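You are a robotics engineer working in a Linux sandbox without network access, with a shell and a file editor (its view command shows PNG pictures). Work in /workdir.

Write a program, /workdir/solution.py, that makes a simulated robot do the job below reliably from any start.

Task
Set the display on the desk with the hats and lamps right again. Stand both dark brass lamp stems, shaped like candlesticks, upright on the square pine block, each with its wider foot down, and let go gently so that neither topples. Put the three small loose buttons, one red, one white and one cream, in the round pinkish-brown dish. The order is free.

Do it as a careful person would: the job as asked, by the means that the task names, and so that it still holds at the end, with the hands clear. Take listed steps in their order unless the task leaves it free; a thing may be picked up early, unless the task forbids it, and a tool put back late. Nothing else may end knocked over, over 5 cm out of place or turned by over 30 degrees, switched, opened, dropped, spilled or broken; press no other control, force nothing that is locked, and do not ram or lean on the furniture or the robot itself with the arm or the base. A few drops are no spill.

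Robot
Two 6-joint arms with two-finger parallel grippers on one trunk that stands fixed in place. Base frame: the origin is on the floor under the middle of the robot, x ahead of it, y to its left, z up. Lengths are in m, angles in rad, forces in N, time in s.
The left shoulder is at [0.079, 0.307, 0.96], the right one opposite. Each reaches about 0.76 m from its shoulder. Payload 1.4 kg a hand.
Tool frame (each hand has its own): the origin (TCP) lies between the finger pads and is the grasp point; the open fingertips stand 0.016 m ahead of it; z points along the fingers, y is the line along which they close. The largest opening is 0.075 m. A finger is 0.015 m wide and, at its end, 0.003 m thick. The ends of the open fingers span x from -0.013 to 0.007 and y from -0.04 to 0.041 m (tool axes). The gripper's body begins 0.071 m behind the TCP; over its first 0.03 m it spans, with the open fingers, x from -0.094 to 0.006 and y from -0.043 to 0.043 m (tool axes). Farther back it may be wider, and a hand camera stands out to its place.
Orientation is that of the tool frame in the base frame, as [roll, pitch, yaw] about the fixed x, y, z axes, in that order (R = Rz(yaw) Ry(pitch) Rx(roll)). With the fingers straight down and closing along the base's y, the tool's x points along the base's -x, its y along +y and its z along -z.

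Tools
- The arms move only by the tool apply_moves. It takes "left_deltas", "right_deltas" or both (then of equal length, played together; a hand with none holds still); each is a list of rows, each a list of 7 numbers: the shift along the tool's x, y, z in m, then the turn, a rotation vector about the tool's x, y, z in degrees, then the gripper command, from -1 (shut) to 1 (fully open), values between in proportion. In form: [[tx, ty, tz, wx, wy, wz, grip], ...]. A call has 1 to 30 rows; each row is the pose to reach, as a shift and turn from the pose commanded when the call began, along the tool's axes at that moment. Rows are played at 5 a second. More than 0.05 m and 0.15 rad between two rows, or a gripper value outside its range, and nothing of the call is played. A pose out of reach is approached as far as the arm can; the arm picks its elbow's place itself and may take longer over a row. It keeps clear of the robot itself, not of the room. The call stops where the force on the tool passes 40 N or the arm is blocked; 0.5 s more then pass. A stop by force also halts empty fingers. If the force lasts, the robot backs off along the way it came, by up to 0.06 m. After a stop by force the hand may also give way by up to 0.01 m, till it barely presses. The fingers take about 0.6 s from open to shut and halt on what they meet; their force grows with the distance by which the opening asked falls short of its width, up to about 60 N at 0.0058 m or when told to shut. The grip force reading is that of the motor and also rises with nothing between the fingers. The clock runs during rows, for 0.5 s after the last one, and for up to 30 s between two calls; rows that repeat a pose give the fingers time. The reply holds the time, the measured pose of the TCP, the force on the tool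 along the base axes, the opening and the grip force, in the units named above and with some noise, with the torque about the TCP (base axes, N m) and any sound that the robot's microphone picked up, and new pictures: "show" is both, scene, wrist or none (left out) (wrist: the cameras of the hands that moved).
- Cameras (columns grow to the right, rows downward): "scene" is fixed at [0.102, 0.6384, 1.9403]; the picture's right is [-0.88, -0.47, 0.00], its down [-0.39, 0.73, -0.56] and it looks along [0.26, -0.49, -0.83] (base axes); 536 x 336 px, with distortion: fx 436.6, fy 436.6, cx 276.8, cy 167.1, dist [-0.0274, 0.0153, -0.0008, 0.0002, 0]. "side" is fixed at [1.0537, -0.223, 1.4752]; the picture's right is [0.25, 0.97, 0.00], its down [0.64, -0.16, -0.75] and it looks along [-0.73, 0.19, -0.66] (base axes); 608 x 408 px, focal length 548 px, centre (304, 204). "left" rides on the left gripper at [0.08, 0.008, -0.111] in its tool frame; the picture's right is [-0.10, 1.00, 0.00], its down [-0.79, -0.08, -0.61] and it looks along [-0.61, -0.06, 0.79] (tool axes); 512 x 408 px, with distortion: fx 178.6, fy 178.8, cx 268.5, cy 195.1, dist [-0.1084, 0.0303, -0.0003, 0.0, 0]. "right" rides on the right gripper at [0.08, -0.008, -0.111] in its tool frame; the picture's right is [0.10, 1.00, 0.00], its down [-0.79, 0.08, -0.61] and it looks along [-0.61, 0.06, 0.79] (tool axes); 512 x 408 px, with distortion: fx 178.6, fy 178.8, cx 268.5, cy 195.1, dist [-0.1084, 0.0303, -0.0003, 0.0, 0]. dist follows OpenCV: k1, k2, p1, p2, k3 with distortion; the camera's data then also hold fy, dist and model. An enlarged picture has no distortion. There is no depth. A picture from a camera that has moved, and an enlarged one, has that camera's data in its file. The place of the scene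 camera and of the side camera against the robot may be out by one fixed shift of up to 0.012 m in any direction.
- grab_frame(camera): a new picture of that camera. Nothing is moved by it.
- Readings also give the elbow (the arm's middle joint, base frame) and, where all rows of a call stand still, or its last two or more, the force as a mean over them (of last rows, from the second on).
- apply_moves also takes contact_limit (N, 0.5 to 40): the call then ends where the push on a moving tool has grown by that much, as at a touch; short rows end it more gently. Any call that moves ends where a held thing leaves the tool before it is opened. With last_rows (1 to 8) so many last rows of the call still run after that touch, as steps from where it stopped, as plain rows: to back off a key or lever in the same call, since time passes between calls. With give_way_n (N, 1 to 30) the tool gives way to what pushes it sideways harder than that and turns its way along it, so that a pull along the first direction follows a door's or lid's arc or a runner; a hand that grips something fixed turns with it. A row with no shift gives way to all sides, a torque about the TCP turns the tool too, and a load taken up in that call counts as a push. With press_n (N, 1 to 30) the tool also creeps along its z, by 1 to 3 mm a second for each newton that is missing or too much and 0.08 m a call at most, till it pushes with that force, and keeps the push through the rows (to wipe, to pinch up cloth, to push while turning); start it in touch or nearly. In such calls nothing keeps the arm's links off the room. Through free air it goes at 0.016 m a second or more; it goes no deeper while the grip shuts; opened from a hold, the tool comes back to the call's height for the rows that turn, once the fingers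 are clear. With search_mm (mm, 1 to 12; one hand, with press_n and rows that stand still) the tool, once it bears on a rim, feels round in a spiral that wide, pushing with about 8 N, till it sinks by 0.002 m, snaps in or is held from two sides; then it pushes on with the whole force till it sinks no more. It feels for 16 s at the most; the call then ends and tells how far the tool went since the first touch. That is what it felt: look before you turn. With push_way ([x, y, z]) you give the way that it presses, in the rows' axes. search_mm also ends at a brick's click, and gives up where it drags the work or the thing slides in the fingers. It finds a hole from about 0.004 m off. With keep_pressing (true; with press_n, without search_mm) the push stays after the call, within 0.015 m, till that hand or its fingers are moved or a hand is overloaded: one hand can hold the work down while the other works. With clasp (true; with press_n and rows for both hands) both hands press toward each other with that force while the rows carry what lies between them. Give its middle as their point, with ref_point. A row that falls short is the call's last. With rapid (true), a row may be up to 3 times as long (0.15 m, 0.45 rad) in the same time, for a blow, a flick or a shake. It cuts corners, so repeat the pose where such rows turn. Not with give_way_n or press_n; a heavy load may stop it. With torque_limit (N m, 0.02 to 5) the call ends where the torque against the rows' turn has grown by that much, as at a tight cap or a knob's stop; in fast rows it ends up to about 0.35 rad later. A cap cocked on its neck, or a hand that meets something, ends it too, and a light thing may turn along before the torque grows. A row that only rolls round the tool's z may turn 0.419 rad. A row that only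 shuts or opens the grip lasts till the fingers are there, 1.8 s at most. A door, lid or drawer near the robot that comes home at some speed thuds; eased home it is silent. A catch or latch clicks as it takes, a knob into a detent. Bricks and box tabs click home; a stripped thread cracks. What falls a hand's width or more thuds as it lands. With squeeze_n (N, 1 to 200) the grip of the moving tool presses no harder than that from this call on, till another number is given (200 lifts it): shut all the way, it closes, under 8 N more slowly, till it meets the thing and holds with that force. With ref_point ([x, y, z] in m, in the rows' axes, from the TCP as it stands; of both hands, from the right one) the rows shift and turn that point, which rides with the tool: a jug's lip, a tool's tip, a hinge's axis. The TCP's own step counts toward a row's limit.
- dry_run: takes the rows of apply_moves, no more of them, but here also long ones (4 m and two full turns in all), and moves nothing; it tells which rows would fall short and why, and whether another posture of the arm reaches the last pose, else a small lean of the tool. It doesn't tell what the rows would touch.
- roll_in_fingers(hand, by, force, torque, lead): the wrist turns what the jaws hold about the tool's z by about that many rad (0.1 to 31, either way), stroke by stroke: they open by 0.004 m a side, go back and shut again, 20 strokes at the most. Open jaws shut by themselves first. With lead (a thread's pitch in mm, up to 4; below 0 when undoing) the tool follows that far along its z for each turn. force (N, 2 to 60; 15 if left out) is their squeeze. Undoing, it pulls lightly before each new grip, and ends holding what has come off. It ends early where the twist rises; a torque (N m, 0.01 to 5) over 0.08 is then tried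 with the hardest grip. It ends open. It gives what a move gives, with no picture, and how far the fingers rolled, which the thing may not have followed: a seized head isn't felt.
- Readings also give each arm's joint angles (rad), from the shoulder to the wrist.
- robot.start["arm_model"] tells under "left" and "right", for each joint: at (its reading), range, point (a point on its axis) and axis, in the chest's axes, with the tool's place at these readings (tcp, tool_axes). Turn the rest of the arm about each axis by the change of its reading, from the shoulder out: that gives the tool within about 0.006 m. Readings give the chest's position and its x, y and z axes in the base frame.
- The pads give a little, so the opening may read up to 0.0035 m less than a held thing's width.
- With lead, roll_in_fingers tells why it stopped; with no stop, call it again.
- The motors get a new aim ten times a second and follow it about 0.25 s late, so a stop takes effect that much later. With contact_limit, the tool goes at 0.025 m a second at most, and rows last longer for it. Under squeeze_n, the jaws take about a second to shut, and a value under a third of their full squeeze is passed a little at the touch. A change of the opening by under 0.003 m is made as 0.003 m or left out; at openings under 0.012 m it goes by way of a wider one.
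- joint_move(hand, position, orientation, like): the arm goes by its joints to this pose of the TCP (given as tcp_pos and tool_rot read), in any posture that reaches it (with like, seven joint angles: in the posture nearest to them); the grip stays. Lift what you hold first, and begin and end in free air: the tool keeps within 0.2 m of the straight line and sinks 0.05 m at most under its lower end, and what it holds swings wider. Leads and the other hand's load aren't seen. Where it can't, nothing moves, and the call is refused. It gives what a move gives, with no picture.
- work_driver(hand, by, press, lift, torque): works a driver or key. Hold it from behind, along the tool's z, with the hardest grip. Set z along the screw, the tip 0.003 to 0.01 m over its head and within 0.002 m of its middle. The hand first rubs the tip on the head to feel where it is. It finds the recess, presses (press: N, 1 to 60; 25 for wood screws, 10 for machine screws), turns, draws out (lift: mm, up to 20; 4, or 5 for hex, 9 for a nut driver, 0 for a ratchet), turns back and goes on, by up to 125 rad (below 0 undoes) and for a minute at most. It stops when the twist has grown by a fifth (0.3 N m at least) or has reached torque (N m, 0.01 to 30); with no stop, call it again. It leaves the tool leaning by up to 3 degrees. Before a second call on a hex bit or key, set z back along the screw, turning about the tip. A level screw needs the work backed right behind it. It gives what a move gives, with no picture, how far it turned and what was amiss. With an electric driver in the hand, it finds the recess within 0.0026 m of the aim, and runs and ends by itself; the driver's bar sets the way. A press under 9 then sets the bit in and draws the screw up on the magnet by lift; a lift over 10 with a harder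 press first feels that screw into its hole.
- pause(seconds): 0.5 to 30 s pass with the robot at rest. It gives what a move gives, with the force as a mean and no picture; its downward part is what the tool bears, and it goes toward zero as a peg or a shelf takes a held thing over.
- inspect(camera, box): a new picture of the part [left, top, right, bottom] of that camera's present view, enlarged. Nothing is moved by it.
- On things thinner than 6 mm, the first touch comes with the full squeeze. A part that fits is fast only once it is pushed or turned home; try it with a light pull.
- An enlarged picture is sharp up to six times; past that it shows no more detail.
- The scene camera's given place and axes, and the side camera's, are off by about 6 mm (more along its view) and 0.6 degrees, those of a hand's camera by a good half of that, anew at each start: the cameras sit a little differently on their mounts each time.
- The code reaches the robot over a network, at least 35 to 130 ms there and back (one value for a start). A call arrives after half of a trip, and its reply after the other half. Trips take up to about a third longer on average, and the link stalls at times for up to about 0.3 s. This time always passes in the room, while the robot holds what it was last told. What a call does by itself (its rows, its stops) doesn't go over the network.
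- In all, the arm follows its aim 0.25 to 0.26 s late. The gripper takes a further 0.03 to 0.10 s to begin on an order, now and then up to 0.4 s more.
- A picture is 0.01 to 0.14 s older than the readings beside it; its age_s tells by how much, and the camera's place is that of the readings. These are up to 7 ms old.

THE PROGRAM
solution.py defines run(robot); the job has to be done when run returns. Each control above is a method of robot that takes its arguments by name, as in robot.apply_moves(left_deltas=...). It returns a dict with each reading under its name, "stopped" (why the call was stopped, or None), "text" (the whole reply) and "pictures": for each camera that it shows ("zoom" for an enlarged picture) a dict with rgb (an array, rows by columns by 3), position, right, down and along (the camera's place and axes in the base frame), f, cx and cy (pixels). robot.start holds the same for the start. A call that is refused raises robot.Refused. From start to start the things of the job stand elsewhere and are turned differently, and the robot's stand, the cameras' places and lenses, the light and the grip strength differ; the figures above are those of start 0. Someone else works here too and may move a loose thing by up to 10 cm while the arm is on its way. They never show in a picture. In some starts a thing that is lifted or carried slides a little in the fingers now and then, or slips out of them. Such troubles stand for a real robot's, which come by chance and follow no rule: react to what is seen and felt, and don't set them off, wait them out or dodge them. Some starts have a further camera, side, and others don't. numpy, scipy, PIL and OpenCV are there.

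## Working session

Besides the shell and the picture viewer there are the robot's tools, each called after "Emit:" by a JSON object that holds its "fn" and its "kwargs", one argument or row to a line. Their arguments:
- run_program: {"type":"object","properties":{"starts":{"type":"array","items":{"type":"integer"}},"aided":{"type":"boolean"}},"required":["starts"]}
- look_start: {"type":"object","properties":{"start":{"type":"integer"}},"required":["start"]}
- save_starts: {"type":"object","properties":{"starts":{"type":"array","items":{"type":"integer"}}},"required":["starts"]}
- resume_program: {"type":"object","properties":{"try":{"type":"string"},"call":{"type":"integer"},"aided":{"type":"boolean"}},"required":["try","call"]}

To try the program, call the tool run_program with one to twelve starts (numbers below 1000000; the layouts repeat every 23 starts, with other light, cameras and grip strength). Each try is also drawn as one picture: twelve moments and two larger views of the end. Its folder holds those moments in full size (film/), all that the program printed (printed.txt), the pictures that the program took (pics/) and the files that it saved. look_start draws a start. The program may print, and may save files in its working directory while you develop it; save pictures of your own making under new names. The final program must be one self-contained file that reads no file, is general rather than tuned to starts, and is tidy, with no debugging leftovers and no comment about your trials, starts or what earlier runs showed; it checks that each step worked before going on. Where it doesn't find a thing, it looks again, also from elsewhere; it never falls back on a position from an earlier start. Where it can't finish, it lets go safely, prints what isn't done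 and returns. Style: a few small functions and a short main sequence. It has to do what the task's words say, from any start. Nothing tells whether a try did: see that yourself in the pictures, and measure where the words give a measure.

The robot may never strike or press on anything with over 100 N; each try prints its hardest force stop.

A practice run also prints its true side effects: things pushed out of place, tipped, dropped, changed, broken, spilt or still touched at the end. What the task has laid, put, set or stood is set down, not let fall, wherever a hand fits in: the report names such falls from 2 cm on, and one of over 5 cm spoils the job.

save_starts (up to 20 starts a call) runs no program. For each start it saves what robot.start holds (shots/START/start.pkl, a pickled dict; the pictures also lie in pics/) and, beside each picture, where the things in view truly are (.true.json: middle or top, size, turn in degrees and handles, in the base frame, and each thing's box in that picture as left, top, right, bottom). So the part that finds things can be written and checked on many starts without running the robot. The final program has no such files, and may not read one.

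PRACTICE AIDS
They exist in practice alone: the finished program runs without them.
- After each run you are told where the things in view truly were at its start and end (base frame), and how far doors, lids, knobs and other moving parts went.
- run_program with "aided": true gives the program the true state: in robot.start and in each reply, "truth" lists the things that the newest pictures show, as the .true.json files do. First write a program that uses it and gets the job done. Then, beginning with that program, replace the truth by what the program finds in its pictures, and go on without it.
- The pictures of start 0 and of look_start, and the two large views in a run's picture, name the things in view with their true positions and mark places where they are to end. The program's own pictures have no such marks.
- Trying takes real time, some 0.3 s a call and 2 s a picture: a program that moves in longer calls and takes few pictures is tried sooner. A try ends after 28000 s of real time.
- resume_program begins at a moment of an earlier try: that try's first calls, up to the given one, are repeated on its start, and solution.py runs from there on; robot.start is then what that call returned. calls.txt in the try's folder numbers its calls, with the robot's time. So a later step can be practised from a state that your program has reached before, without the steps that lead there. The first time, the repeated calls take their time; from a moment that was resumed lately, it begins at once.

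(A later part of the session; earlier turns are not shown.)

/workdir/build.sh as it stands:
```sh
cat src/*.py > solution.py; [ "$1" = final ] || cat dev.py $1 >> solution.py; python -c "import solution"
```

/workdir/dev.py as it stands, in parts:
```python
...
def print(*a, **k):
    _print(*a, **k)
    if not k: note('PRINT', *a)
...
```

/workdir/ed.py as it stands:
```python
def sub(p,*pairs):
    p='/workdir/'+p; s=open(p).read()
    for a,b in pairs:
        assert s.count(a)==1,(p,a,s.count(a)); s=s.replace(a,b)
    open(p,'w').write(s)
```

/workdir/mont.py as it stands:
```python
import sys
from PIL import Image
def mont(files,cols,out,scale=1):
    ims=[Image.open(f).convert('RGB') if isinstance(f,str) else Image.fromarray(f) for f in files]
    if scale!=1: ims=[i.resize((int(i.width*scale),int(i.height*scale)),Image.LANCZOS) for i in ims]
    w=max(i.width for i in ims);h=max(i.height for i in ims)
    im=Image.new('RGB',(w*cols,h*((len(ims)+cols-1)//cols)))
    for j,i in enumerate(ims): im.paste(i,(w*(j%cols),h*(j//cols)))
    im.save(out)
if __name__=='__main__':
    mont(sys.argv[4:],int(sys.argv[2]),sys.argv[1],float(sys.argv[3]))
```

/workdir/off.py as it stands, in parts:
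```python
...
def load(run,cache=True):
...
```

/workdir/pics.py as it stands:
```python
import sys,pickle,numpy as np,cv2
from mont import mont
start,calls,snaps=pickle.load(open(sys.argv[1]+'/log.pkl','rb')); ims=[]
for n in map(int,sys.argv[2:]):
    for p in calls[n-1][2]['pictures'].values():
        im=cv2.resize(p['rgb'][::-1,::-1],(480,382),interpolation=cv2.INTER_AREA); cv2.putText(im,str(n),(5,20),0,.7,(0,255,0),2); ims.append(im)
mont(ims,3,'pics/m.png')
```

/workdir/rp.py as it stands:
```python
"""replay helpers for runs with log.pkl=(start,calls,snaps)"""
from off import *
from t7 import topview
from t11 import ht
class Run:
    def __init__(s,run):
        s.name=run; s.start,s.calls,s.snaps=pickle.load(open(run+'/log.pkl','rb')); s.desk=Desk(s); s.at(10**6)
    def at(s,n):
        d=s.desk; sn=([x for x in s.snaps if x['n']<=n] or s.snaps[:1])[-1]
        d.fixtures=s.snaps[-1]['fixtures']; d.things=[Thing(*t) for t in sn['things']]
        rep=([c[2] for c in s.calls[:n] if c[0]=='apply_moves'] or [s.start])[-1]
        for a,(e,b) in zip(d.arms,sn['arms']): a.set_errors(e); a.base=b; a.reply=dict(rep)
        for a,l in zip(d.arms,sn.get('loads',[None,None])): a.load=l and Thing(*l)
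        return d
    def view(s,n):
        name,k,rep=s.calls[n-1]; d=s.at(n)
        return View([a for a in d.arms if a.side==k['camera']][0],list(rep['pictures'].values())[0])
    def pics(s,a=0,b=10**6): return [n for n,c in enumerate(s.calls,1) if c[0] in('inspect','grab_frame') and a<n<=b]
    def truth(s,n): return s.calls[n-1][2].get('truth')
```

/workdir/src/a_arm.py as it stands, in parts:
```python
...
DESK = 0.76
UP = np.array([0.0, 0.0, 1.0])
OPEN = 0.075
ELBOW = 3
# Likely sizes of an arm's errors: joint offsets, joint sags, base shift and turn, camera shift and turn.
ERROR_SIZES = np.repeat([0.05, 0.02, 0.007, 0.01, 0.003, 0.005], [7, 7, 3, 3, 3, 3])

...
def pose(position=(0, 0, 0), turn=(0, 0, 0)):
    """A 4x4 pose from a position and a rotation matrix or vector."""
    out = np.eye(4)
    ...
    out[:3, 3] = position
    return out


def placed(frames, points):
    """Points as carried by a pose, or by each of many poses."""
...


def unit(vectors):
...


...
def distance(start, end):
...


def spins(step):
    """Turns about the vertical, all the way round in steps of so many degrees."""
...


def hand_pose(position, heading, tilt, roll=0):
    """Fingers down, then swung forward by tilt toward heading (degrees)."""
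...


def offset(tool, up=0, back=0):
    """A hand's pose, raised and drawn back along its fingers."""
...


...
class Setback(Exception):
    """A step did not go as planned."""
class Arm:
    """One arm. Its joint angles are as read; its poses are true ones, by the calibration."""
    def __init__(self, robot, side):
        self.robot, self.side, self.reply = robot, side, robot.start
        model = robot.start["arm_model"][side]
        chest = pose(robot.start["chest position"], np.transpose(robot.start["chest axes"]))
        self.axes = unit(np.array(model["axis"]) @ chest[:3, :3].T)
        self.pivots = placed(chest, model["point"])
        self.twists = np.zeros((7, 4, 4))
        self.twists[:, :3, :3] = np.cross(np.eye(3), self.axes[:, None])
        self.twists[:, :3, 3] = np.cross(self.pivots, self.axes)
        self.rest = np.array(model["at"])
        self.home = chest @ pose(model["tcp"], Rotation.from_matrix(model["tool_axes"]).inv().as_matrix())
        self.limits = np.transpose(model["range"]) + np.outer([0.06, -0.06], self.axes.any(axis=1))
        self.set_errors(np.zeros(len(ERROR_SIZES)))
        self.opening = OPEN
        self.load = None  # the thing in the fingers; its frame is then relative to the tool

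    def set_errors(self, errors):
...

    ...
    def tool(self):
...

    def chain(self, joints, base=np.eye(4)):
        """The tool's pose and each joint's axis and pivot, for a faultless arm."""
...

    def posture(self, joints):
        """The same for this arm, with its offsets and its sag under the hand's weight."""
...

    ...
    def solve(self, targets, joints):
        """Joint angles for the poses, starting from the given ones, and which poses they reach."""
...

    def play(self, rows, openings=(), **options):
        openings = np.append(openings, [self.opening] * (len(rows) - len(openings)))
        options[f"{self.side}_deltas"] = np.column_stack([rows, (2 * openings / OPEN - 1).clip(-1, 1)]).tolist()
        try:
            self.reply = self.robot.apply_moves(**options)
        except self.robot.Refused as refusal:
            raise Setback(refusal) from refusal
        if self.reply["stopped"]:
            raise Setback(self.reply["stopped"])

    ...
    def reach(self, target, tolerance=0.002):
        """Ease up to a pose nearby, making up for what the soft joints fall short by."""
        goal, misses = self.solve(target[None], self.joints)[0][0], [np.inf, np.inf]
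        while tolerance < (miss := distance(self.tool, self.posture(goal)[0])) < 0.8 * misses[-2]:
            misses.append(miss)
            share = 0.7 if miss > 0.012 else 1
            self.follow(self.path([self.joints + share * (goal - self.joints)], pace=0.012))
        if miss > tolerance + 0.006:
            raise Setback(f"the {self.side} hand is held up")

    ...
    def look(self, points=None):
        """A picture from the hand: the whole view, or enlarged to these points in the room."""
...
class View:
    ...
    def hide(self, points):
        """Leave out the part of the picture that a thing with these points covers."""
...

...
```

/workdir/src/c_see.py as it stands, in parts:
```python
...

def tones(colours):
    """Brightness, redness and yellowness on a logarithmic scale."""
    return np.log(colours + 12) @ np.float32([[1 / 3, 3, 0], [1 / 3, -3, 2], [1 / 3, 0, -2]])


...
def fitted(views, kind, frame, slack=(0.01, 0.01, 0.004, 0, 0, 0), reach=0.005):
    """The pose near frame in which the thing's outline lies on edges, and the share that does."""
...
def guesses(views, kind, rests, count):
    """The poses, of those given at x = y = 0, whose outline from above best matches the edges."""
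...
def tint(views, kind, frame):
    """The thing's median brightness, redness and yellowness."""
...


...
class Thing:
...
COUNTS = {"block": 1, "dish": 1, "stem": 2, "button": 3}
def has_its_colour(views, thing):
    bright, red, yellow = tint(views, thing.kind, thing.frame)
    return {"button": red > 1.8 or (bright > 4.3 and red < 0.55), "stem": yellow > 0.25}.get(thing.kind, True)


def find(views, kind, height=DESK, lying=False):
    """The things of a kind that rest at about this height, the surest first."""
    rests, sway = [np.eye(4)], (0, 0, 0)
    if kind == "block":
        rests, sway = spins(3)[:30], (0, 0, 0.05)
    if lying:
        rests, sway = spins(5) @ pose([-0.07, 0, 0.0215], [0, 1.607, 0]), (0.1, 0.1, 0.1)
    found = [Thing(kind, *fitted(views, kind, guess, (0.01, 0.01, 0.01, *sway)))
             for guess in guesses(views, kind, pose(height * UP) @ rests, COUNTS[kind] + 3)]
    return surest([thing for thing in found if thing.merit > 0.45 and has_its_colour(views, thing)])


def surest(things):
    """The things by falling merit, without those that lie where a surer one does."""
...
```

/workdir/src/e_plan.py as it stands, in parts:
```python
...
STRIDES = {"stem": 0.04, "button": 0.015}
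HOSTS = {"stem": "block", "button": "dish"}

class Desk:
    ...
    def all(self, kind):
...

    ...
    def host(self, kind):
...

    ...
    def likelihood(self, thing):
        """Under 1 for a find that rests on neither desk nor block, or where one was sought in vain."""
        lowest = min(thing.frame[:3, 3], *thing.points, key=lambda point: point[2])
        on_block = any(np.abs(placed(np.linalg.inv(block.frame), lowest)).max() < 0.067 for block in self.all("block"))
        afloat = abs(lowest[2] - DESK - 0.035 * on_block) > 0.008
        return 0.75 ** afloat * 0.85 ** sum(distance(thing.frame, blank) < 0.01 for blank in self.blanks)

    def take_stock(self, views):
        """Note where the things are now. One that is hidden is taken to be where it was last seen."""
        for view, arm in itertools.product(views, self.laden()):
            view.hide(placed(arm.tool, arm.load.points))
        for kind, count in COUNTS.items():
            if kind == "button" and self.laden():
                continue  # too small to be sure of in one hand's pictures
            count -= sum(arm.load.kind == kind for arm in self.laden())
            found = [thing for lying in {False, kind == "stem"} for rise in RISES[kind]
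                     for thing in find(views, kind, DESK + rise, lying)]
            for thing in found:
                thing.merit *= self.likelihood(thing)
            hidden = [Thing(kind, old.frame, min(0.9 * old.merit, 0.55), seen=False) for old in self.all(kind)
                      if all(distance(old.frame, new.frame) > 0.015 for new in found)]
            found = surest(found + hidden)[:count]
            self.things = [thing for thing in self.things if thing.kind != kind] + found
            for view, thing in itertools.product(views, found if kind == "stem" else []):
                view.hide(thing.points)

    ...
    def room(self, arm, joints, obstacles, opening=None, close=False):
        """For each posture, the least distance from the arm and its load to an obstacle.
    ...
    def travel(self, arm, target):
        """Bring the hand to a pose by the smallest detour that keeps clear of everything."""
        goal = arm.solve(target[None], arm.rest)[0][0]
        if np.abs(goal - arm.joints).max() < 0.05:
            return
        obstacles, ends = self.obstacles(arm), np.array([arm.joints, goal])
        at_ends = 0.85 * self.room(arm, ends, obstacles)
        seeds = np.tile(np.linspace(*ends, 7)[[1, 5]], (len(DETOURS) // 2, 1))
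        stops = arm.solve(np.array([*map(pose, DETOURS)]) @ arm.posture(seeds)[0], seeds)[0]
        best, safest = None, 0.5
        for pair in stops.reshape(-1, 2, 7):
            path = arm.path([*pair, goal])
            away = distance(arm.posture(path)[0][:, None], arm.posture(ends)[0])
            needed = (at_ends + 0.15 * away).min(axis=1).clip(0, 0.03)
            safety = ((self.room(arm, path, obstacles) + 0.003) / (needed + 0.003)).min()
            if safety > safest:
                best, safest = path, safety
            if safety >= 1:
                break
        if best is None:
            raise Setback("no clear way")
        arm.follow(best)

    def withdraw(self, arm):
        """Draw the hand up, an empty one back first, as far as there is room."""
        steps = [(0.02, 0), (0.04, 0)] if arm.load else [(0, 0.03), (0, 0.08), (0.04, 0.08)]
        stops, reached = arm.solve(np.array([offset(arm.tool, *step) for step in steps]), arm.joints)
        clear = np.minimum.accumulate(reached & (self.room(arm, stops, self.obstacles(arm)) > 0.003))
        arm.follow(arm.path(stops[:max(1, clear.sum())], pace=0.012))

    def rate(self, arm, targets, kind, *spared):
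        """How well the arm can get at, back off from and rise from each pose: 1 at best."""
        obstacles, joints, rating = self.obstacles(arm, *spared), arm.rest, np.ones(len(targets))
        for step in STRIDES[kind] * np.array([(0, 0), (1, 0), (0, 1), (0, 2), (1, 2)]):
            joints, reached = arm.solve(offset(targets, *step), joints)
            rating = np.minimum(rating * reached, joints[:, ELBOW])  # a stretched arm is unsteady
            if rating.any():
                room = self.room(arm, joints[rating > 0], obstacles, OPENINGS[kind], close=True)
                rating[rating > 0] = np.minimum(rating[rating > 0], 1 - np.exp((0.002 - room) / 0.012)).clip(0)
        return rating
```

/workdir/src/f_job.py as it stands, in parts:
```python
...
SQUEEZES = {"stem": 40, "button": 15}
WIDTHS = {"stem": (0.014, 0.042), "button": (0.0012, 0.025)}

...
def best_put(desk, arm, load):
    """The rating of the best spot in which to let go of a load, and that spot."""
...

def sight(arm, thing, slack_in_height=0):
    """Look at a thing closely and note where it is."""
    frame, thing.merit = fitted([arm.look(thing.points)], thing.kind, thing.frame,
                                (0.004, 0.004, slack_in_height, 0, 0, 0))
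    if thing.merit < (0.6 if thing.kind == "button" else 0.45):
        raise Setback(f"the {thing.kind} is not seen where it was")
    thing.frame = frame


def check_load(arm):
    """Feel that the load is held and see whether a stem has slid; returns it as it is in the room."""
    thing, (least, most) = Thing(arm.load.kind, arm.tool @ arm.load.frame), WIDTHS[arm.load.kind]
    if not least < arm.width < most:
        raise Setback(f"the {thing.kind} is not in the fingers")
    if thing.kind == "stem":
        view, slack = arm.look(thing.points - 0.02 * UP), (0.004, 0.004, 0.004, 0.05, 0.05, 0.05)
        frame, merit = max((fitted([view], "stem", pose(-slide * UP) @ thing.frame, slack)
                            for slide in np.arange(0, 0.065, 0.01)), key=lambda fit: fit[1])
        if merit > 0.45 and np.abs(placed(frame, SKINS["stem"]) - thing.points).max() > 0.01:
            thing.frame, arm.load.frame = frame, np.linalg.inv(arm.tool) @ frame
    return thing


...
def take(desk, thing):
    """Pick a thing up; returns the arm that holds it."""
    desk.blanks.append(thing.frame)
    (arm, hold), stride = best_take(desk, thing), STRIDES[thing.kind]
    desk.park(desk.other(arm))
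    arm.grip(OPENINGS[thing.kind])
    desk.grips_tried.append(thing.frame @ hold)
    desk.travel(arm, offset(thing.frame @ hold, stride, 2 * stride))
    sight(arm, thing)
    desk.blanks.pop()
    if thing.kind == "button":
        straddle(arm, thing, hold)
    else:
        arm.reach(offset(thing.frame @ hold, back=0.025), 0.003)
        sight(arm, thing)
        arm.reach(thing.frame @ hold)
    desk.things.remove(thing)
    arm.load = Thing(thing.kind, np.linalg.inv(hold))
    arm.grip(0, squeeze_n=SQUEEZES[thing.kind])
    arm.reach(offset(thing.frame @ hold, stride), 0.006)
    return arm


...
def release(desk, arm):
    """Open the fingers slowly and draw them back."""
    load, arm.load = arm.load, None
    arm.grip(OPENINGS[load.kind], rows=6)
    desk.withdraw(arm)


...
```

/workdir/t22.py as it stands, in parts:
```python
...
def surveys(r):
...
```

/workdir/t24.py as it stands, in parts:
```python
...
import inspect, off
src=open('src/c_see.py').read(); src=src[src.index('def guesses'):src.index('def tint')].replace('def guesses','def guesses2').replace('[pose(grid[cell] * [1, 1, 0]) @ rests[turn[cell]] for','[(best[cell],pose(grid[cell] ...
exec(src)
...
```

```bash
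cd /workdir; grep -v "reach miss" runs/010_start18/log.txt | sed 's/  */ /g' | grep -B14 "^343 " | cut -c1-110; grep -v "reach miss" runs/010_start19/log.txt | sed 's/  */ /g' | grep -B12 "^347 " | cut -c1-110; cat t35.py | head -30
cat > t41.py <<'E'
from rp import *
np.set_printoptions(precision=3)
r=Run('runs/010_start14'); d=r.at(374); arm=d.arms[0]
e=np.linspace(0.09,1.2,38); q=np.tile(arm.rest,(len(e),1)); q[:,3]=e; pv=arm.chain(q)[2]; L=np.linalg.norm((pv[:,4]-pv[:,1]),axis=1); print(e[L.argmax()], L.max(), (L.max()-L)[::4]*1000, e[::4])
rng=np.random.default_rng(0)
q=rng.uniform(*arm.limits,(60000,7)); T=arm.posture(q)[0]
ok=(q[:,3]>.5)&(T[:,0,3]>.3)&(abs(T[:,2,3]-.85)<.1)&(T[:,2,2]<-.3); q,T=q[ok],T[ok]
print(len(q), arm.solve(T,arm.rest)[1].mean())
for lim in (.3,.35,.4):
    arm.limits[0,3]=lim; print(lim,arm.solve(T,arm.rest)[1].mean())
E
OMP_NUM_THREADS=1 python t41.py
```

```text
332 702s take/reach r 2 [ 506. -348.8 782.5] h110 t-35.2 l5.9 w21.0 g15 [ 2 0 -2] 
333 703s take/reach r 2 [ 510.8 -346.9 791.7] h110 t-34.8 l4.8 w21.0 g15 [ 0 1 -1] 
 best_put 0.65 (1s)
334 712s put/travel r 17 [ 476. -249. 853.3] h48 t-7.0 l-16.1 w21.0 g14 [-3 0 -1] 
335 716s put/travel r 16 [ 485.2 -140.3 817.6] h-18 t6.6 l4.5 w21.0 g15 [2 1 1] 
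336 true eam button [ 488. -145. 803.] tilt 43
 fitted dish shift [0.2 0.6 0. ] turn [0. 0. 0.] m0.86 (0s)
337 717s put/reach r 3 [ 479.9 -138.9 797.5] h-17 t5.8 l3.8 w21.0 g15 [0 0 2] 
338 718s put/reach r 2 [ 476.2 -139.7 786.9] h-17 t4.9 l3.3 w21.0 g15 [-5 -2 2] 
339 719s put/reach r 2 [ 476.8 -139.5 787.4] h-17 t4.9 l3.4 w20.9 g15 [ 0 -1 1] 
340 true eam button [ 479. -144. 773.] tilt 41
 fitted dish shift [-0.4 0.6 0. ] turn [0. 0. 0.] m0.81 (0s)
341 722s release/grip r 8 [ 478.7 -139.1 787.7] h-17 t5.0 l3.7 w37.7 g0 [-5 -1 1] 
342 725s release/withdraw r 14 [ 469.3 -143. 894.7] h-17 t3.7 l2.7 w37.7 g0 [ 0 0 -2] 
343 true eam button [ 479. -148. 766.] tilt 0
from rp import *
def parts(d,arm,j,tree,op=.038):
    T=arm.posture(j)[0]; P=[skin([p],.01) for p in hand_parts(op)]
    return np.array([tree.query(placed(T,p))[0].min() for p in P]+list(tree.query(arm.links(j))[0].min(0)-.042))*1000
if __name__=='__main__':
  print('fing fing body barrel stalk cam | upper fore wrist motor')
  for run,opts in (('008_start15',[(110,-30,.08),(110,-30,-.08)]),('009_start14',[(125,-35,0),(110,-35,0),(130,-35,.08),(100,-35,.08),(310,45,0)])):
    r=Run('runs/'+run); d=r.at(0); b=min(d.all('button'),key=lambda t:t.frame[1,3]); stems=r.at(10**6).all('stem'); d=r.at(0); d.things=[t for t in d.things if t.kind in('dish','block')]+stems
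    arm=d.arms[0]; tree=d.obstacles(arm)
    for h,tilt,lean in opts:
        tg=b.frame@pose(turn=np.radians(h)*UP)@pose(turn=[lean,0,0])@hand_pose([0,0,0],0,tilt)@pose([0.001 - tilt / 7000, 0, -0.016]); j=arm.rest; print(run,h,tilt,lean)
        for st in (tg,LIFT@tg,tg@BACK,LIFT@tg@BACK):
            j,ok=arm.solve(st[None],j); print('  ',ok,parts(d,arm,j[0],tree).astype(int),j[0])
0.23999999999999996 0.5162899594377008 [ 1.447  0.057  0.524  2.847  7.016 13.017 20.828 30.421 41.762 54.809] [0.09 0.21 0.33 0.45 0.57 0.69 0.81 0.93 1.05 1.17]
1124 0.998220640569395
0.3 0.9991103202846975
0.35 0.9991103202846975
0.4 0.9991103202846975
```

```bash
cd /workdir; python - <<'E'
from ed import sub
sub('src/a_arm.py',
('''        self.set_errors(np.zeros(len(ERROR_SIZES)))
''','''        self.limits[0, ELBOW] = STRETCHED
        self.set_errors(np.zeros(len(ERROR_SIZES)))
'''),
('ELBOW = 3\n','ELBOW = 3\nSTRETCHED = 0.35  # the least elbow angle that is used\n'),
('''    def play(self''','''    def aim(self, target):
        """Joint angles for one pose."""
        joints, reached = self.solve(np.array([target, target]), np.array([self.joints, self.rest]))
        if not reached.any():
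            raise Setback(f"the place is out of the {self.side} hand's reach")
        return joints[reached.argmax()]

    def play(self'''),
('self.solve(target[None], self.joints)[0][0], [np.inf','self.aim(target), [np.inf'))
sub('src/e_plan.py',
('goal = arm.solve(target[None], arm.rest)[0][0]','goal = arm.aim(target)'),
('joints[:, ELBOW])  # a','1.6 * (joints[:, ELBOW] - STRETCHED))  # a'),
('''        """Draw the hand up, an empty one back first, as far as there is room."""
        steps = [(0.02, 0), (0.04, 0)] if arm.load else [(0, 0.03), (0, 0.08), (0.04, 0.08)]
''','''        """Draw the hand back and up, with a stem straight up, as far as there is room."""
        steps = RETREATS[arm.load and arm.load.kind]
'''),
('HOSTS = {','RETREATS = {"stem": [(0.025, 0), (0.05, 0)], "button": [(0, 0.03), (0.015, 0.03)],\n            None: [(0, 0.03), (0, 0.08), (0.04, 0.08)]}\nHOSTS = {'))
sub('src/f_job.py',('    arm.reach(offset(thing.frame @ hold, stride), 0.006)\n','    desk.withdraw(arm)\n'))
E
sh build.sh; ls runs/010_start16 runs/010_start16/film; grep -v "reach miss" runs/010_start16/log.txt | sed 's/  */ /g' | grep -B12 -A8 -m1 "PRINT" | cut -c1-330
```

```text
runs/010_start16:
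calls.txt
film
film.png
log.pkl
log.txt
pics
printed.txt
solution.py

runs/010_start16/film:
00_0s.png
01_42s.png
02_72s.png
03_143s.png
04_179s.png
05_274s.png
06_347s.png
07_500s.png
08_632s.png
09_879s.png
10_1036s.png
11_1166s.png
 fitted stem shift [-1.4 -2. 0. ] turn [0. 0. 0.] m0.73 (0s)
87 162s take/reach l 4 [ 414.2 -211.6 845.3] h-95 t60.4 l0.2 w67.7 g0 [-5 6 0] 
88 164s take/reach l 3 [ 415.5 -217.1 840. ] h-95 t60.3 l0.2 w67.7 g0 [-4 6 1] 
89 166s take/grip l 3 [ 415.2 -218.4 841.9] h-95 t60.3 l-0.2 w31.9 g37 [-4 4 1] 
90 167s take/reach l 4 [ 413.1 -214.3 843.3] h-95 t58.7 l-1.5 w31.9 g36 [ 5 -4 -3] 
91 169s take/reach l 4 [ 410.7 -210.3 857.4] h-94 t57.5 l-2.1 w31.9 g37 [ 3 -2 -4] 
92 170s take/reach l 3 [ 412.9 -213.9 871.1] h-94 t58.7 l-0.8 w31.9 g37 [ 1 -1 -5] 
93 171s take/reach l 2 [ 413.9 -216.9 881.9] h-95 t60.0 l0.2 w31.9 g37 [ 5 -4 -3] 
94 true brass stem [ 428. -203. 871.] tilt 1
 check_load [ 415.2 -204.7 800.9] up1.000 in hand [76.2 0. 30. ] (1s)
 best_put 0.75 (1s)
95 175s put/travel l 21 [ 424.5 -184.6 913.8] h-78 t58.9 l1.3 w0.0 g28 [-1 0 0] stopped in row 6 (left hand): the held thing left the tool; the commanded pose is now the measured one
PRINT Looking again: stopped in row 6 (left hand): the held thing left the tool; the commanded pose is now the measured one
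96 177s recover/withdraw r 6 [ 336.1 -275.8 1022.1] h0 t1.7 l2.9 w74.9 g0 [-2 0 -1] 
97 179s release/grip l 8 [ 424.5 -184.6 913.8] h-78 t58.9 l1.3 w67.9 g0 [-1 0 -1] 
98 183s release/withdraw l 14 [ 408.8 -117.1 985.1] h-78 t58.3 l0.5 w67.9 g0 [ 0 0 -2] 
 take_stock block [442. -4.2 761.1] up1.00 m0.52; dish [ 479.1 -131.3 759.4] up1.00 m0.55; stem [479.7 -6.9 794. ] up1.00 m0.71; stem [ 382.3 -188. 783.5] up-0.02 m0.49; button [ 500.2 -344.7 761.2] up1.00 m0.75; button [ 448.1 -265.9 760.9] up1.00 m0.71; button [ 500.4 -278.2 759.9] up1.00 m0.62 (14s)
PRINT Looking again: there is no room to take the stem
 take_stock block [442.1 -3.4 761.1] up1.00 m0.52; dish [ 596.8 -275.2 760.6] up1.00 m0.47; stem [479.5 -6.5 794.4] up1.00 m0.68; stem [ 383.6 -189.6 782. ] up-0.00 m0.40; button [ 500.6 -345.3 760.3] up1.00 m0.72; button [ 448.1 -267.1 760.6] up1.00 m0.67; button [ 500. -280.1 760. ] up1.00 m0.64 (17s)
PRINT Looking again: there is no room to take the stem
 take_stock block [441.9 -4.5 761.3] up1.00 m0.53; dish [ 594.3 -269. 760.5] up1.00 m0.47; stem [479.8 -7.2 793.9] up1.00 m0.72; stem [ 375. -186.5 793.8] up-0.01 m0.39; button [ 500.6 -345.3 760.5] up1.00 m0.79; button [ 448.4 -266.3 760.5] up1.00 m0.69; button [ 502.8 -281.7 758.7] up1.00 m0.64 (13s)
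```

```bash
cd /workdir; python - <<'E'
from rp import *
r=Run('runs/010_start16'); print(r.pics(98,135),[s['n'] for s in r.snaps][:12])
for t in r.truth(r.pics(98,135)[3]): print(t['name'],np.round(t['centre'],3).tolist(),t['tilt'])
E
python pics.py runs/010_start16 $(python -c "
from rp import *
print(*Run('runs/010_start16').pics(98,135)[2:8])")
```

```text
[100, 103, 105, 107, 108, 110, 112, 114, 115, 118, 120, 121, 123, 125, 127, 128, 130, 131, 133, 135] [52, 52, 67, 79, 94, 129, 159, 188, 188, 209, 217, 261]
tarnished brass stem [0.492, -0.006, 0.867] 0
pine lamp plinth [0.456, -0.003, 0.777] 0
tarnished brass stem [0.438, -0.134, 0.798] 77
red button [0.513, -0.281, 0.762] 0
pin dish [0.488, -0.133, 0.778] 12
white button [0.514, -0.347, 0.762] 0
cream button [0.46, -0.265, 0.762] 0
candle bulb [0.653, -0.074, 1.107] 0
needle book [0.362, -0.125, 0.767] 0
tapered stone lamp [0.653, -0.074, 0.912] 0
black felt cloche [0.679, -0.297, 0.835] 0Traceback (most recent call last):
  File "<stdin>", line 3, in <module>
KeyError: 'tilt'
```

View /workdir/pics/m.png

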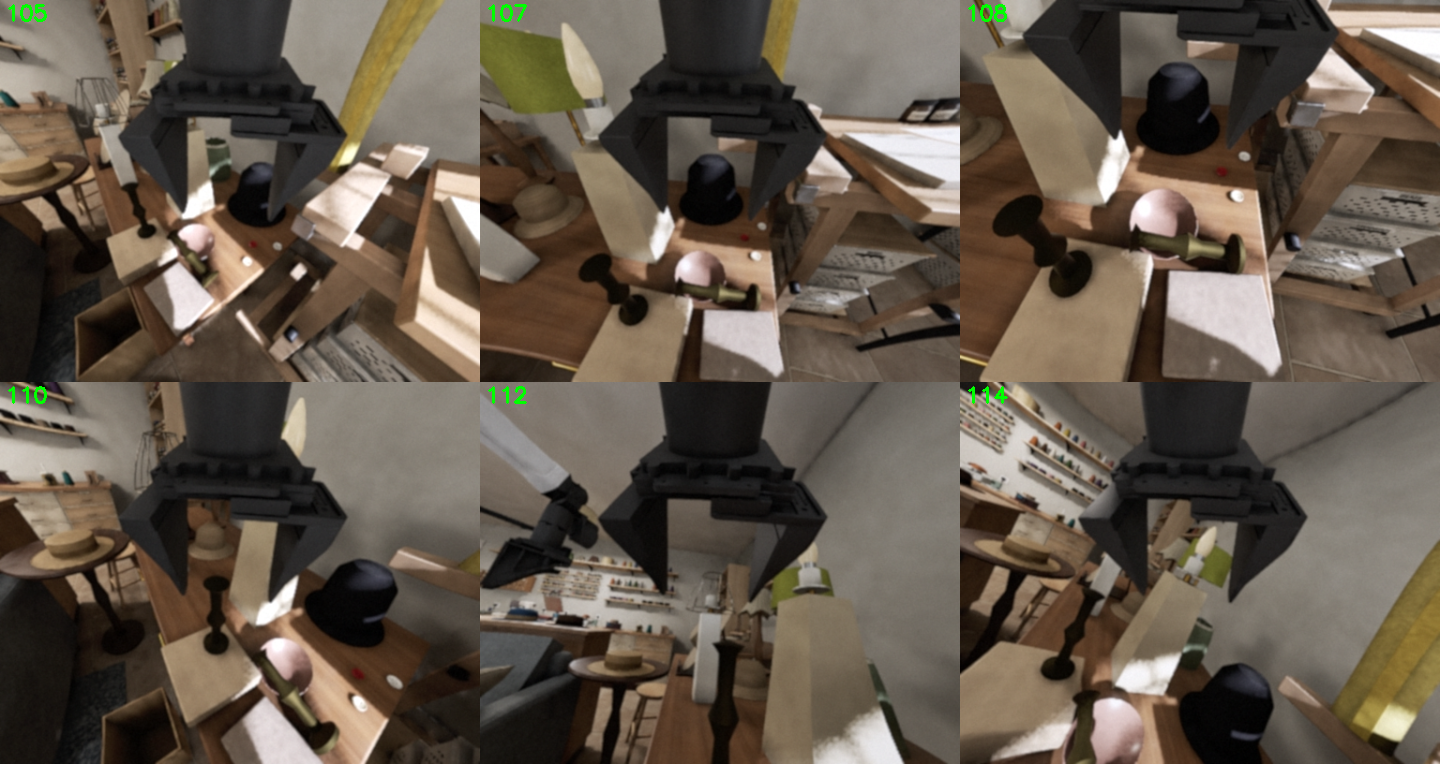

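```bash
cd /workdir; cat t22.py | head -30; cat > t42.py <<'E'
"""dish/block candidates with merit and tint in re-surveys"""
from t22 import *
np.set_printoptions(precision=2)
for run in sys.argv[1:]:
    r=Run('runs/'+run)
    S=list(surveys(r))
    for s in (S[0],S[1],S[-1]):
        print(run, s if isinstance(s,tuple) else len(s))
E
OMP_NUM_THREADS=1 python t42.py 010_start16 | cut -c1-200
```

```text
"""true and phantom merits in every recorded survey"""
from rp import *
import itertools
def surveys(r):
    L=open(r.name+'/log.txt').read().split('\n'); logged={int(l.split()[0]) for l in L if l[:1].isdigit()}
    out=[];cur=[]
    for n in range(1,len(r.calls)+1):
        if n in logged:
            if len(cur)>5: out.append(cur)
            cur=[]
        elif r.calls[n-1][0] in('inspect','grab_frame'): cur.append(n)
    return out+([cur] if len(cur)>5 else [])
if __name__=='__main__':
  for run in sys.argv[1:]:
    r=Run(run); S=surveys(r)
    for ns in ([S[0],S[-1]] if len(S)>1 else S):
        d=r.at(ns[-1]+1); known=list(d.things); views=[r.view(n) for n in ns]
        print(run,ns[0],len(ns))
        for kind in COUNTS:
            f=[]
            for lying,rise in itertools.product([False]+[True]*(kind=='stem'),(0,.035,.015) if kind in HOSTS else [0]):
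                rests,sway=[np.eye(4)],(0,0,0)
                if kind=='block': rests,sway=spins(3)[:30],(0,0,.05)
                if lying: rests,sway=spins(5)@pose([-0.07,0,0.0215],[0,1.607,0]),(.1,.1,.1)
                f+=[Thing(kind,*fitted(views,kind,g,(.01,.01,.01,*sway))) for g in guesses(views,kind,pose((DESK+rise)*UP)@rests,COUNTS[kind]+3)]
            f=[t for t in surest(f) if t.merit>.3 and has_its_colour(views,t)][:COUNTS[kind]+2]
            print('  ',kind,' '.join(f"{'T' if any(distance(t.frame,k.frame)<.01 for k in known if k.kind==kind) else 'p'}{'L' if t.frame[2,2]<.5 else ''}{t.merit:.2f}"+(str(tint(views,kind,t.frame).round(1)) if kind in HOSTS else '') for t in f))
010_start16 28
010_start16 48
010_start16 16
```

```bash
cd /workdir; cat > t42.py <<'E'
"""dish/block candidates with merit and tint in re-surveys"""
from t22 import *
np.set_printoptions(precision=2)
for run in sys.argv[1:]:
    r=Run('runs/'+run); S=surveys(r); ns=S[-1][-14:]; d=r.at(0); known=list(d.things); views=[r.view(n) for n in ns]; out=run[4:]
    for kind in ('dish','block'):
        f=find(views,kind) if 0 else surest([Thing(kind,*fitted(views,kind,g,(.01,.01,.01,0,0,.05*(kind=='block')))) for g in guesses(views,kind,pose(DESK*UP)@(spins(3)[:30] if kind=='block' else [np.eye(4)]),4)])
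        out+=' | '+kind[0]+' '+' '.join(f"{'T' if any(distance(t.frame,k.frame)<.02 for k in known if k.kind==kind) else 'p'}{t.merit:.2f}{tint(views,kind,t.frame).round(2)}" for t in f[:2])
    print(out,flush=True)
E
(OMP_NUM_THREADS=1 python t42.py 010_start{1,6,8,12,14,16,18,19} > o1.txt &  OMP_NUM_THREADS=1 python t42.py 009_start{2,9,10,11} 008_start{0,15,14} > o2.txt; wait); cat o1.txt o2.txt | sed 's/  */ /g'
```

```text
start1 | d T0.69[5.09 0.47 0.05] p0.32[5.27 0.36 0.02] | b T0.66[4.83 0.46 0.4 ] p0.43[4.09 0.47 0.39]
start6 | d T0.65[4.85 0.54 0.14] p0.46[2.78 0.15 0.03] | b T0.63[4.34 0.49 0.45] p0.53[4.65 0.5 0.46]
start8 | d T0.68[4.86 0.57 0.14] p0.54[2.78 0.15 0.02] | b T0.64[4.52 0.53 0.49] p0.45[4.09 0.58 0.35]
start12 | d T0.70[4.96 0.51 0.07] p0.33[4.54 0.39 0.28] | b T0.71[4.75 0.44 0.46] p0.51[3.89 0.44 0.42]
start14 | d T0.76[5.2 0.43 0.09] p0.52[2.81 0.1 0.02] | b T0.79[4.53 0.46 0.46] p0.43[4.05 0.58 0.5 ]
start16 | d T0.44[4.98 0.54 0.13] p0.31[4.92 0.48 0.43] | b T0.68[4.89 0.53 0.5 ] p0.46[4.86 0.49 0.46]
start18 | d T0.69[5.09 0.42 0.11] p0.30[5.4 0.12 0.06] | b T0.70[4.83 0.45 0.5 ] p0.39[4.15 0.83 0.59]
start19 | d T0.62[5.1 0.53 0.09] p0.47[2.83 0.11 0.01] | b T0.63[4.88 0.48 0.47] p0.46[3.99 0.51 0.47]
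start2 | d T0.64[4.77 0.78 0.12] p0.36[4.59 0.42 0.28] | b T0.59[4.77 0.48 0.47] T0.46[4.76 0.48 0.47]
start9 | d T0.66[5.18 0.43 0.04] p0.46[ 2.87 0.08 -0. ] | b T0.67[4.95 0.42 0.44] p0.43[3.84 0.45 0.45]
start10 | d T0.65[4.32 0.96 0.34] p0.37[4.51 0.51 0.33] | b T0.69[4.74 0.58 0.52] p0.38[4.25 0.57 0.36]
start11 | d T0.62[4.36 0.8 0.35] p0.40[5.21 0.53 0.36] | b T0.68[4.75 0.53 0.49] p0.45[4.81 0.57 0.5 ]
start0 | d T0.75[5.17 0.49 0.12] p0.63[2.84 0.08 0.01] | b T0.80[4.88 0.43 0.48] p0.62[4.74 0.44 0.48]
start15 | d T0.59[4.52 0.54 0.15] p0.28[5.28 0.06 0.01] | b T0.56[4.72 0.28 0.42] p0.35[4.31 0.17 0.08]
start14 | d T0.79[5.26 0.52 0.11] p0.44[3.91 0.53 0.42] | b T0.77[4.99 0.49 0.47] p0.45[4.63 0.62 0.42]
```

```bash
cd /workdir; python - <<'E'
from ed import sub
sub('src/c_see.py',
('''    return {"button": red > 1.8 or (bright > 4.3 and red < 0.55), "stem": yellow > 0.25}.get(thing.kind, True)
''','''    return {"button": red > 1.8 or (bright > 4.3 and red < 0.55), "stem": yellow > 0.25,
            "dish": bright > 3.5 and red > 0.2, "block": bright > 3.5}[thing.kind]
'''),
('''    rests, sway = [np.eye(4)], (0, 0, 0)
''','''    rests, slants, sway = [np.eye(4)], [np.eye(4)], (0, 0, 0)
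'''),
('''    found = [Thing(kind, *fitted(views, kind, guess, (0.01, 0.01, 0.01, *sway)))
             for guess in guesses(views, kind, pose(height * UP) @ rests, COUNTS[kind] + 3)]
    return surest([thing for thing in found if thing.merit > 0.45 and has_its_colour(views, thing)])
''','''        slants = [pose(BULGE, [0, end + slant, 0]) @ pose(-BULGE) for end in (0, np.pi) for slant in (-0.25, 0, 0.25)]
    frames = guesses(views, kind, pose(height * UP) @ rests, COUNTS[kind] + 3)
    return confirmed(views, kind, [frame @ slant for frame in frames for slant in slants], sway)


def confirmed(views, kind, frames, sway=(0, 0, 0)):
    """The things of a kind that the pictures show near these poses, the surest first."""
    found = [Thing(kind, *fitted(views, kind, frame, (0.01, 0.01, 0.01, *sway))) for frame in frames]
    return surest([thing for thing in found if thing.merit > 0.45 and has_its_colour(views, thing)])
'''),
('''def tones(''','''BULGE = 0.071 * UP  # the middle of a stem


def tones('''),('}\n\n\nBULGE','}\nBULGE'))
sub('src/e_plan.py',
('0.035 * on_block) > 0.008','0.035 * (on_block and thing.kind != "block")) > 0.008'),
('''        return 0.75 ** afloat *''','''        return 0.8 ** afloat *'''),
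('''            for thing in found:
                thing.merit *= self.likelihood(thing)
''','''            unmoved = confirmed(views, kind, [old.frame for old in self.all(kind)])
            for thing in (found := found + unmoved):
                thing.merit *= self.likelihood(thing) * (1.1 if thing in unmoved else 1)
'''),
('min(0.9 * old.merit, 0.55)','min(0.9 * old.merit, 0.5)'))
sub('src/f_job.py',
('''    frame, thing.merit = fitted([arm.look(thing.points)], thing.kind, thing.frame,
                                (0.004, 0.004, slack_in_height, 0, 0, 0))
    if thing.merit < (0.6 if thing.kind == "button" else 0.45):
''','''    view = arm.look(thing.points)
    if arm.load:
        view.hide(placed(arm.tool, arm.load.points))
    shifts = itertools.product((-0.005, 0, 0.005), (-0.005, 0, 0.005), [0])
    frame, thing.merit = best_fit(view, thing, shifts, (0.004, 0.004, slack_in_height, 0, 0, 0))
    if thing.merit < LEAST_MERITS[thing.kind]:
'''),
('''def sight(''','''def best_fit(view, thing, shifts, slack):
    return max((fitted([view], thing.kind, pose(shift) @ thing.frame, slack) for shift in shifts),
               key=lambda fit: fit[1])


def sight('''),
('''        view, slack = arm.look(thing.points - 0.02 * UP), (0.004, 0.004, 0.004, 0.05, 0.05, 0.05)
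        frame, merit = max((fitted([view], "stem", pose(-slide * UP) @ thing.frame, slack)
                            for slide in np.arange(0, 0.065, 0.01)), key=lambda fit: fit[1])
''','''        frame, merit = best_fit(arm.look(thing.points - 0.02 * UP), thing, np.outer(range(7), -0.01 * UP),
                                (0.004, 0.004, 0.004, 0.05, 0.05, 0.05))
'''),
('WIDTHS = ','LEAST_MERITS = {"block": 0.4, "dish": 0.55, "stem": 0.5, "button": 0.72}\nWIDTHS = '))
E
sh build.sh; cat > t43.py <<'E'
from t22 import *
import time
np.set_printoptions(precision=1)
r=Run('runs/010_start18')
for run,ns in (('010_start18',[103]),('010_start8',[428])):
  r=Run('runs/'+run)
  for n in ns:
    v=r.view(n); a=v.arm; b=r.desk.all('block')[0]; v.hide(placed(a.tool,a.load.points))
    for b in (b,r.at(0).all('block')[0]):
      f,m=best_fit(v,b,itertools.product((-.005,0,.005),(-.005,0,.005),[0]),(.004,.004,0,0,0,0)); print(run,n,b.frame[:3,3]*1000,f[:3,3]*1000,m)
r=Run('runs/010_start16'); ns=r.pics(98,129); views=[r.view(n) for n in ns]; d=r.at(98)
for a in d.arms: a.load=None
t=time.time(); d.take_stock(views); print(time.time()-t)
for t in d.things: print(t.kind,t.frame[:3,3]*1000,placed(t.frame,BULGE)*1000,t.frame[2,2].round(2),round(t.merit,2),t.seen)
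pickle.dump([(t.kind,t.frame) for t in d.things],open('cache/l16.pkl','wb'))
E
OMP_NUM_THREADS=1 python t43.py
```

```text
010_start18 103 [453.7  -5.2 764.1] [458.    0.8 764.1] 0.726853502644069
010_start18 103 [456.6  -2.7 761. ] [461.6  -3.5 761. ] 0.6609258500529176
010_start8 428 [324.9 -72.  763. ] [321.7 -68.5 763. ] 0.5296753562413943
010_start8 428 [417.3  22.2 760.6] [418.3  20.1 760.6] 0.8942818462674612
26.730024099349976
block [442.1  -3.9 761.2] [442.1  -3.9 832.2] 1.0 0.74 True
dish [ 479.1 -131.3  759.4] [ 479.1 -131.3  830.4] 1.0 0.0 False
stem [479.7  -6.9 794. ] [479.7  -6.9 865. ] 1.0 0.78 True
stem [ 381.5 -190.2  781.5] [ 424.8 -136.   796.7] 0.21 0.68 True
button [ 500.2 -344.7  761.2] [ 500.2 -344.7  832.2] 1.0 0.83 True
button [ 448.3 -265.9  760.9] [ 448.3 -265.9  831.9] 1.0 0.78 True
button [ 500.  -278.4  759.9] [ 500.  -278.4  830.9] 1.0 0.69 True
```

```bash
cd /workdir; sed -i 's/"block": 0.4, "dish"/"block": 0.48, "dish"/' src/f_job.py; sh build.sh
cat > t44.py <<'E'
from rp import *
np.set_printoptions(precision=2)
TILTS=(20,35,50,60,75,90,-20,-30,-45,-60,-75,-90)
r=Run('runs/010_start16'); d=r.at(129); d.things=[Thing(*t) for t in pickle.load(open('cache/l16.pkl','rb'))]
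st=d.all('stem')[1]
print(TILTS)
for arm in d.arms:
    print(arm.side,'take',np.array([d.rate(arm,st.frame@spins(5)@hand_pose(BULGE,0,t)@pose([0,0,-.003]),'stem',st).max() for t in TILTS]))
for run in sys.argv[1:]:
    r=Run('runs/'+run); d=r.at(10**6); first=max(d.all('stem'),key=lambda t:t.frame[0,3]); d=r.at(r.snaps[0]['n']); d.things=[t for t in d.things if t.kind!='stem']+[first]
    for arm in d.arms:
        print(run,d.host('stem').frame[:2,3],arm.side[0],np.array([best_put(d,arm,Thing('stem',np.linalg.inv(hand_pose(BULGE,0,t)@pose([0,0,-.003]))))[0] for t in TILTS]))
E
OMP_NUM_THREADS=1 python t44.py 010_start{16,1,6,14,19} 009_start{2,11}
```

```text
(20, 35, 50, 60, 75, 90, -20, -30, -45, -60, -75, -90)
right take [0.   0.   0.   0.   0.47 0.76 0.   0.   0.   0.   0.   0.  ]
left take [0.   0.   0.   0.   0.24 0.63 0.   0.   0.   0.   0.76 0.75]
010_start16 [ 0.44 -0.  ] r [0.65 0.75 0.84 0.86 0.86 0.57 0.66 0.67 0.7  0.73 0.71 0.  ]
010_start16 [ 0.44 -0.  ] l [0.66 0.78 0.85 0.86 0.86 0.57 0.66 0.67 0.72 0.74 0.7  0.  ]
010_start1 [0.42 0.04] r [0.62 0.76 0.84 0.85 0.85 0.55 0.63 0.63 0.69 0.72 0.72 0.  ]
010_start1 [0.42 0.04] l [0.72 0.83 0.87 0.87 0.87 0.57 0.72 0.71 0.71 0.7  0.71 0.  ]
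010_start6 [ 0.46 -0.02] r [0.7  0.8  0.86 0.87 0.87 0.56 0.67 0.71 0.74 0.75 0.72 0.  ]
010_start6 [ 0.46 -0.02] l [0.7  0.82 0.86 0.86 0.86 0.56 0.66 0.64 0.64 0.65 0.66 0.  ]
010_start14 [0.51 0.15] r [0.   0.   0.83 0.84 0.84 0.58 0.   0.   0.   0.   0.   0.  ]
010_start14 [0.51 0.15] l [0.69 0.81 0.88 0.89 0.9  0.61 0.73 0.73 0.75 0.76 0.76 0.  ]
010_start19 [0.51 0.06] r [0.   0.78 0.85 0.86 0.86 0.59 0.   0.1  0.46 0.33 0.19 0.  ]
010_start19 [0.51 0.06] l [0.68 0.78 0.87 0.88 0.89 0.59 0.65 0.61 0.7  0.73 0.58 0.  ]
009_start2 [0.46 0.06] r [0.38 0.75 0.83 0.85 0.85 0.56 0.45 0.64 0.64 0.64 0.33 0.  ]
009_start2 [0.46 0.06] l [0.69 0.81 0.87 0.88 0.88 0.57 0.72 0.72 0.7  0.73 0.59 0.  ]
009_start11 [ 0.45 -0.06] r [0.68 0.77 0.86 0.88 0.88 0.57 0.72 0.72 0.75 0.76 0.67 0.  ]
009_start11 [ 0.45 -0.06] l [0.48 0.78 0.84 0.84 0.84 0.56 0.46 0.39 0.4  0.69 0.6  0.  ]
```

```bash
cd /workdir; cat > t45.py <<'E'
"""where a button's foot is in the tool frame by its size, after the touch"""
from rp import *
import glob
np.set_printoptions(precision=1); rows=[]
for run in sorted(glob.glob('runs/010_*')):
    r=Run(run)
    for n in r.pics():
        if 'press_n' not in r.calls[n-2][1]: continue
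        v=r.view(n); arm=v.arm
        if not .029<arm.width<.034 or arm.tool[2,3]>.8: continue
        tip=placed(arm.tool,[0,0,.016]); b=Thing('button',pose(tip-.001*UP))
        f,m=best_fit(v,b,itertools.product((-.005,0,.005),(-.005,0,.005),[0]),(.004,.004,0,0,0,0))
        if m<.85: continue
        for _ in range(2): f,m=fitted([v],'button',f,(.05,.05,.05,0,0,0),.0015)
        T=arm.tool; tilt=np.degrees(np.arctan2(-T[2,0],-T[2,2])); lean=abs(T[2,1])
        low=placed(T,[[x,y,.016] for x in(-.008,.006) for y in(-.017,.017)])[:,2].min()
        el=unit(v.camera[:3,3]-f[:3,3])[2]
        rows.append((round(tilt/10)*10,lean>.04,(f[2,3]-low)*1000,(f[2,3]-placed(T,[tilt/7000-.001,0,.016])[2])*1000,el))
rows=np.array(rows)
for t in np.unique(rows[:,0]):
  for l in(0,1):
    s=rows[(rows[:,0]==t)&(rows[:,1]==l)]
    if len(s): print(t,l,len(s),'vs lowest %.1f±%.1f vs between %.1f sin el %.2f'%(np.median(s[:,2]),s[:,2].std(),np.median(s[:,3]),s[:,4].mean()))
E
OMP_NUM_THREADS=1 python t45.py
```

```text
-40.0 0 8 vs lowest 3.4±1.2 vs between 2.2 sin el 1.00
-40.0 1 5 vs lowest 2.8±1.0 vs between 0.3 sin el 0.99
-30.0 0 3 vs lowest 6.1±0.5 vs between 4.7 sin el 1.00
-30.0 1 3 vs lowest 3.0±1.1 vs between 0.4 sin el 0.99
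-20.0 1 5 vs lowest 1.8±0.7 vs between -0.9 sin el 0.97
-10.0 0 5 vs lowest 2.1±1.6 vs between 1.1 sin el 0.92
0.0 0 4 vs lowest 1.6±1.5 vs between 1.5 sin el 0.84
10.0 0 8 vs lowest -2.4±2.9 vs between -3.4 sin el 0.73
20.0 0 11 vs lowest -1.1±0.8 vs between -2.5 sin el 0.63
20.0 1 2 vs lowest -1.9±1.2 vs between -4.6 sin el 0.62
30.0 0 22 vs lowest 0.9±1.3 vs between -0.5 sin el 0.48
30.0 1 5 vs lowest 3.3±2.2 vs between 0.6 sin el 0.46
40.0 0 15 vs lowest 0.4±1.5 vs between -0.5 sin el 0.32
```

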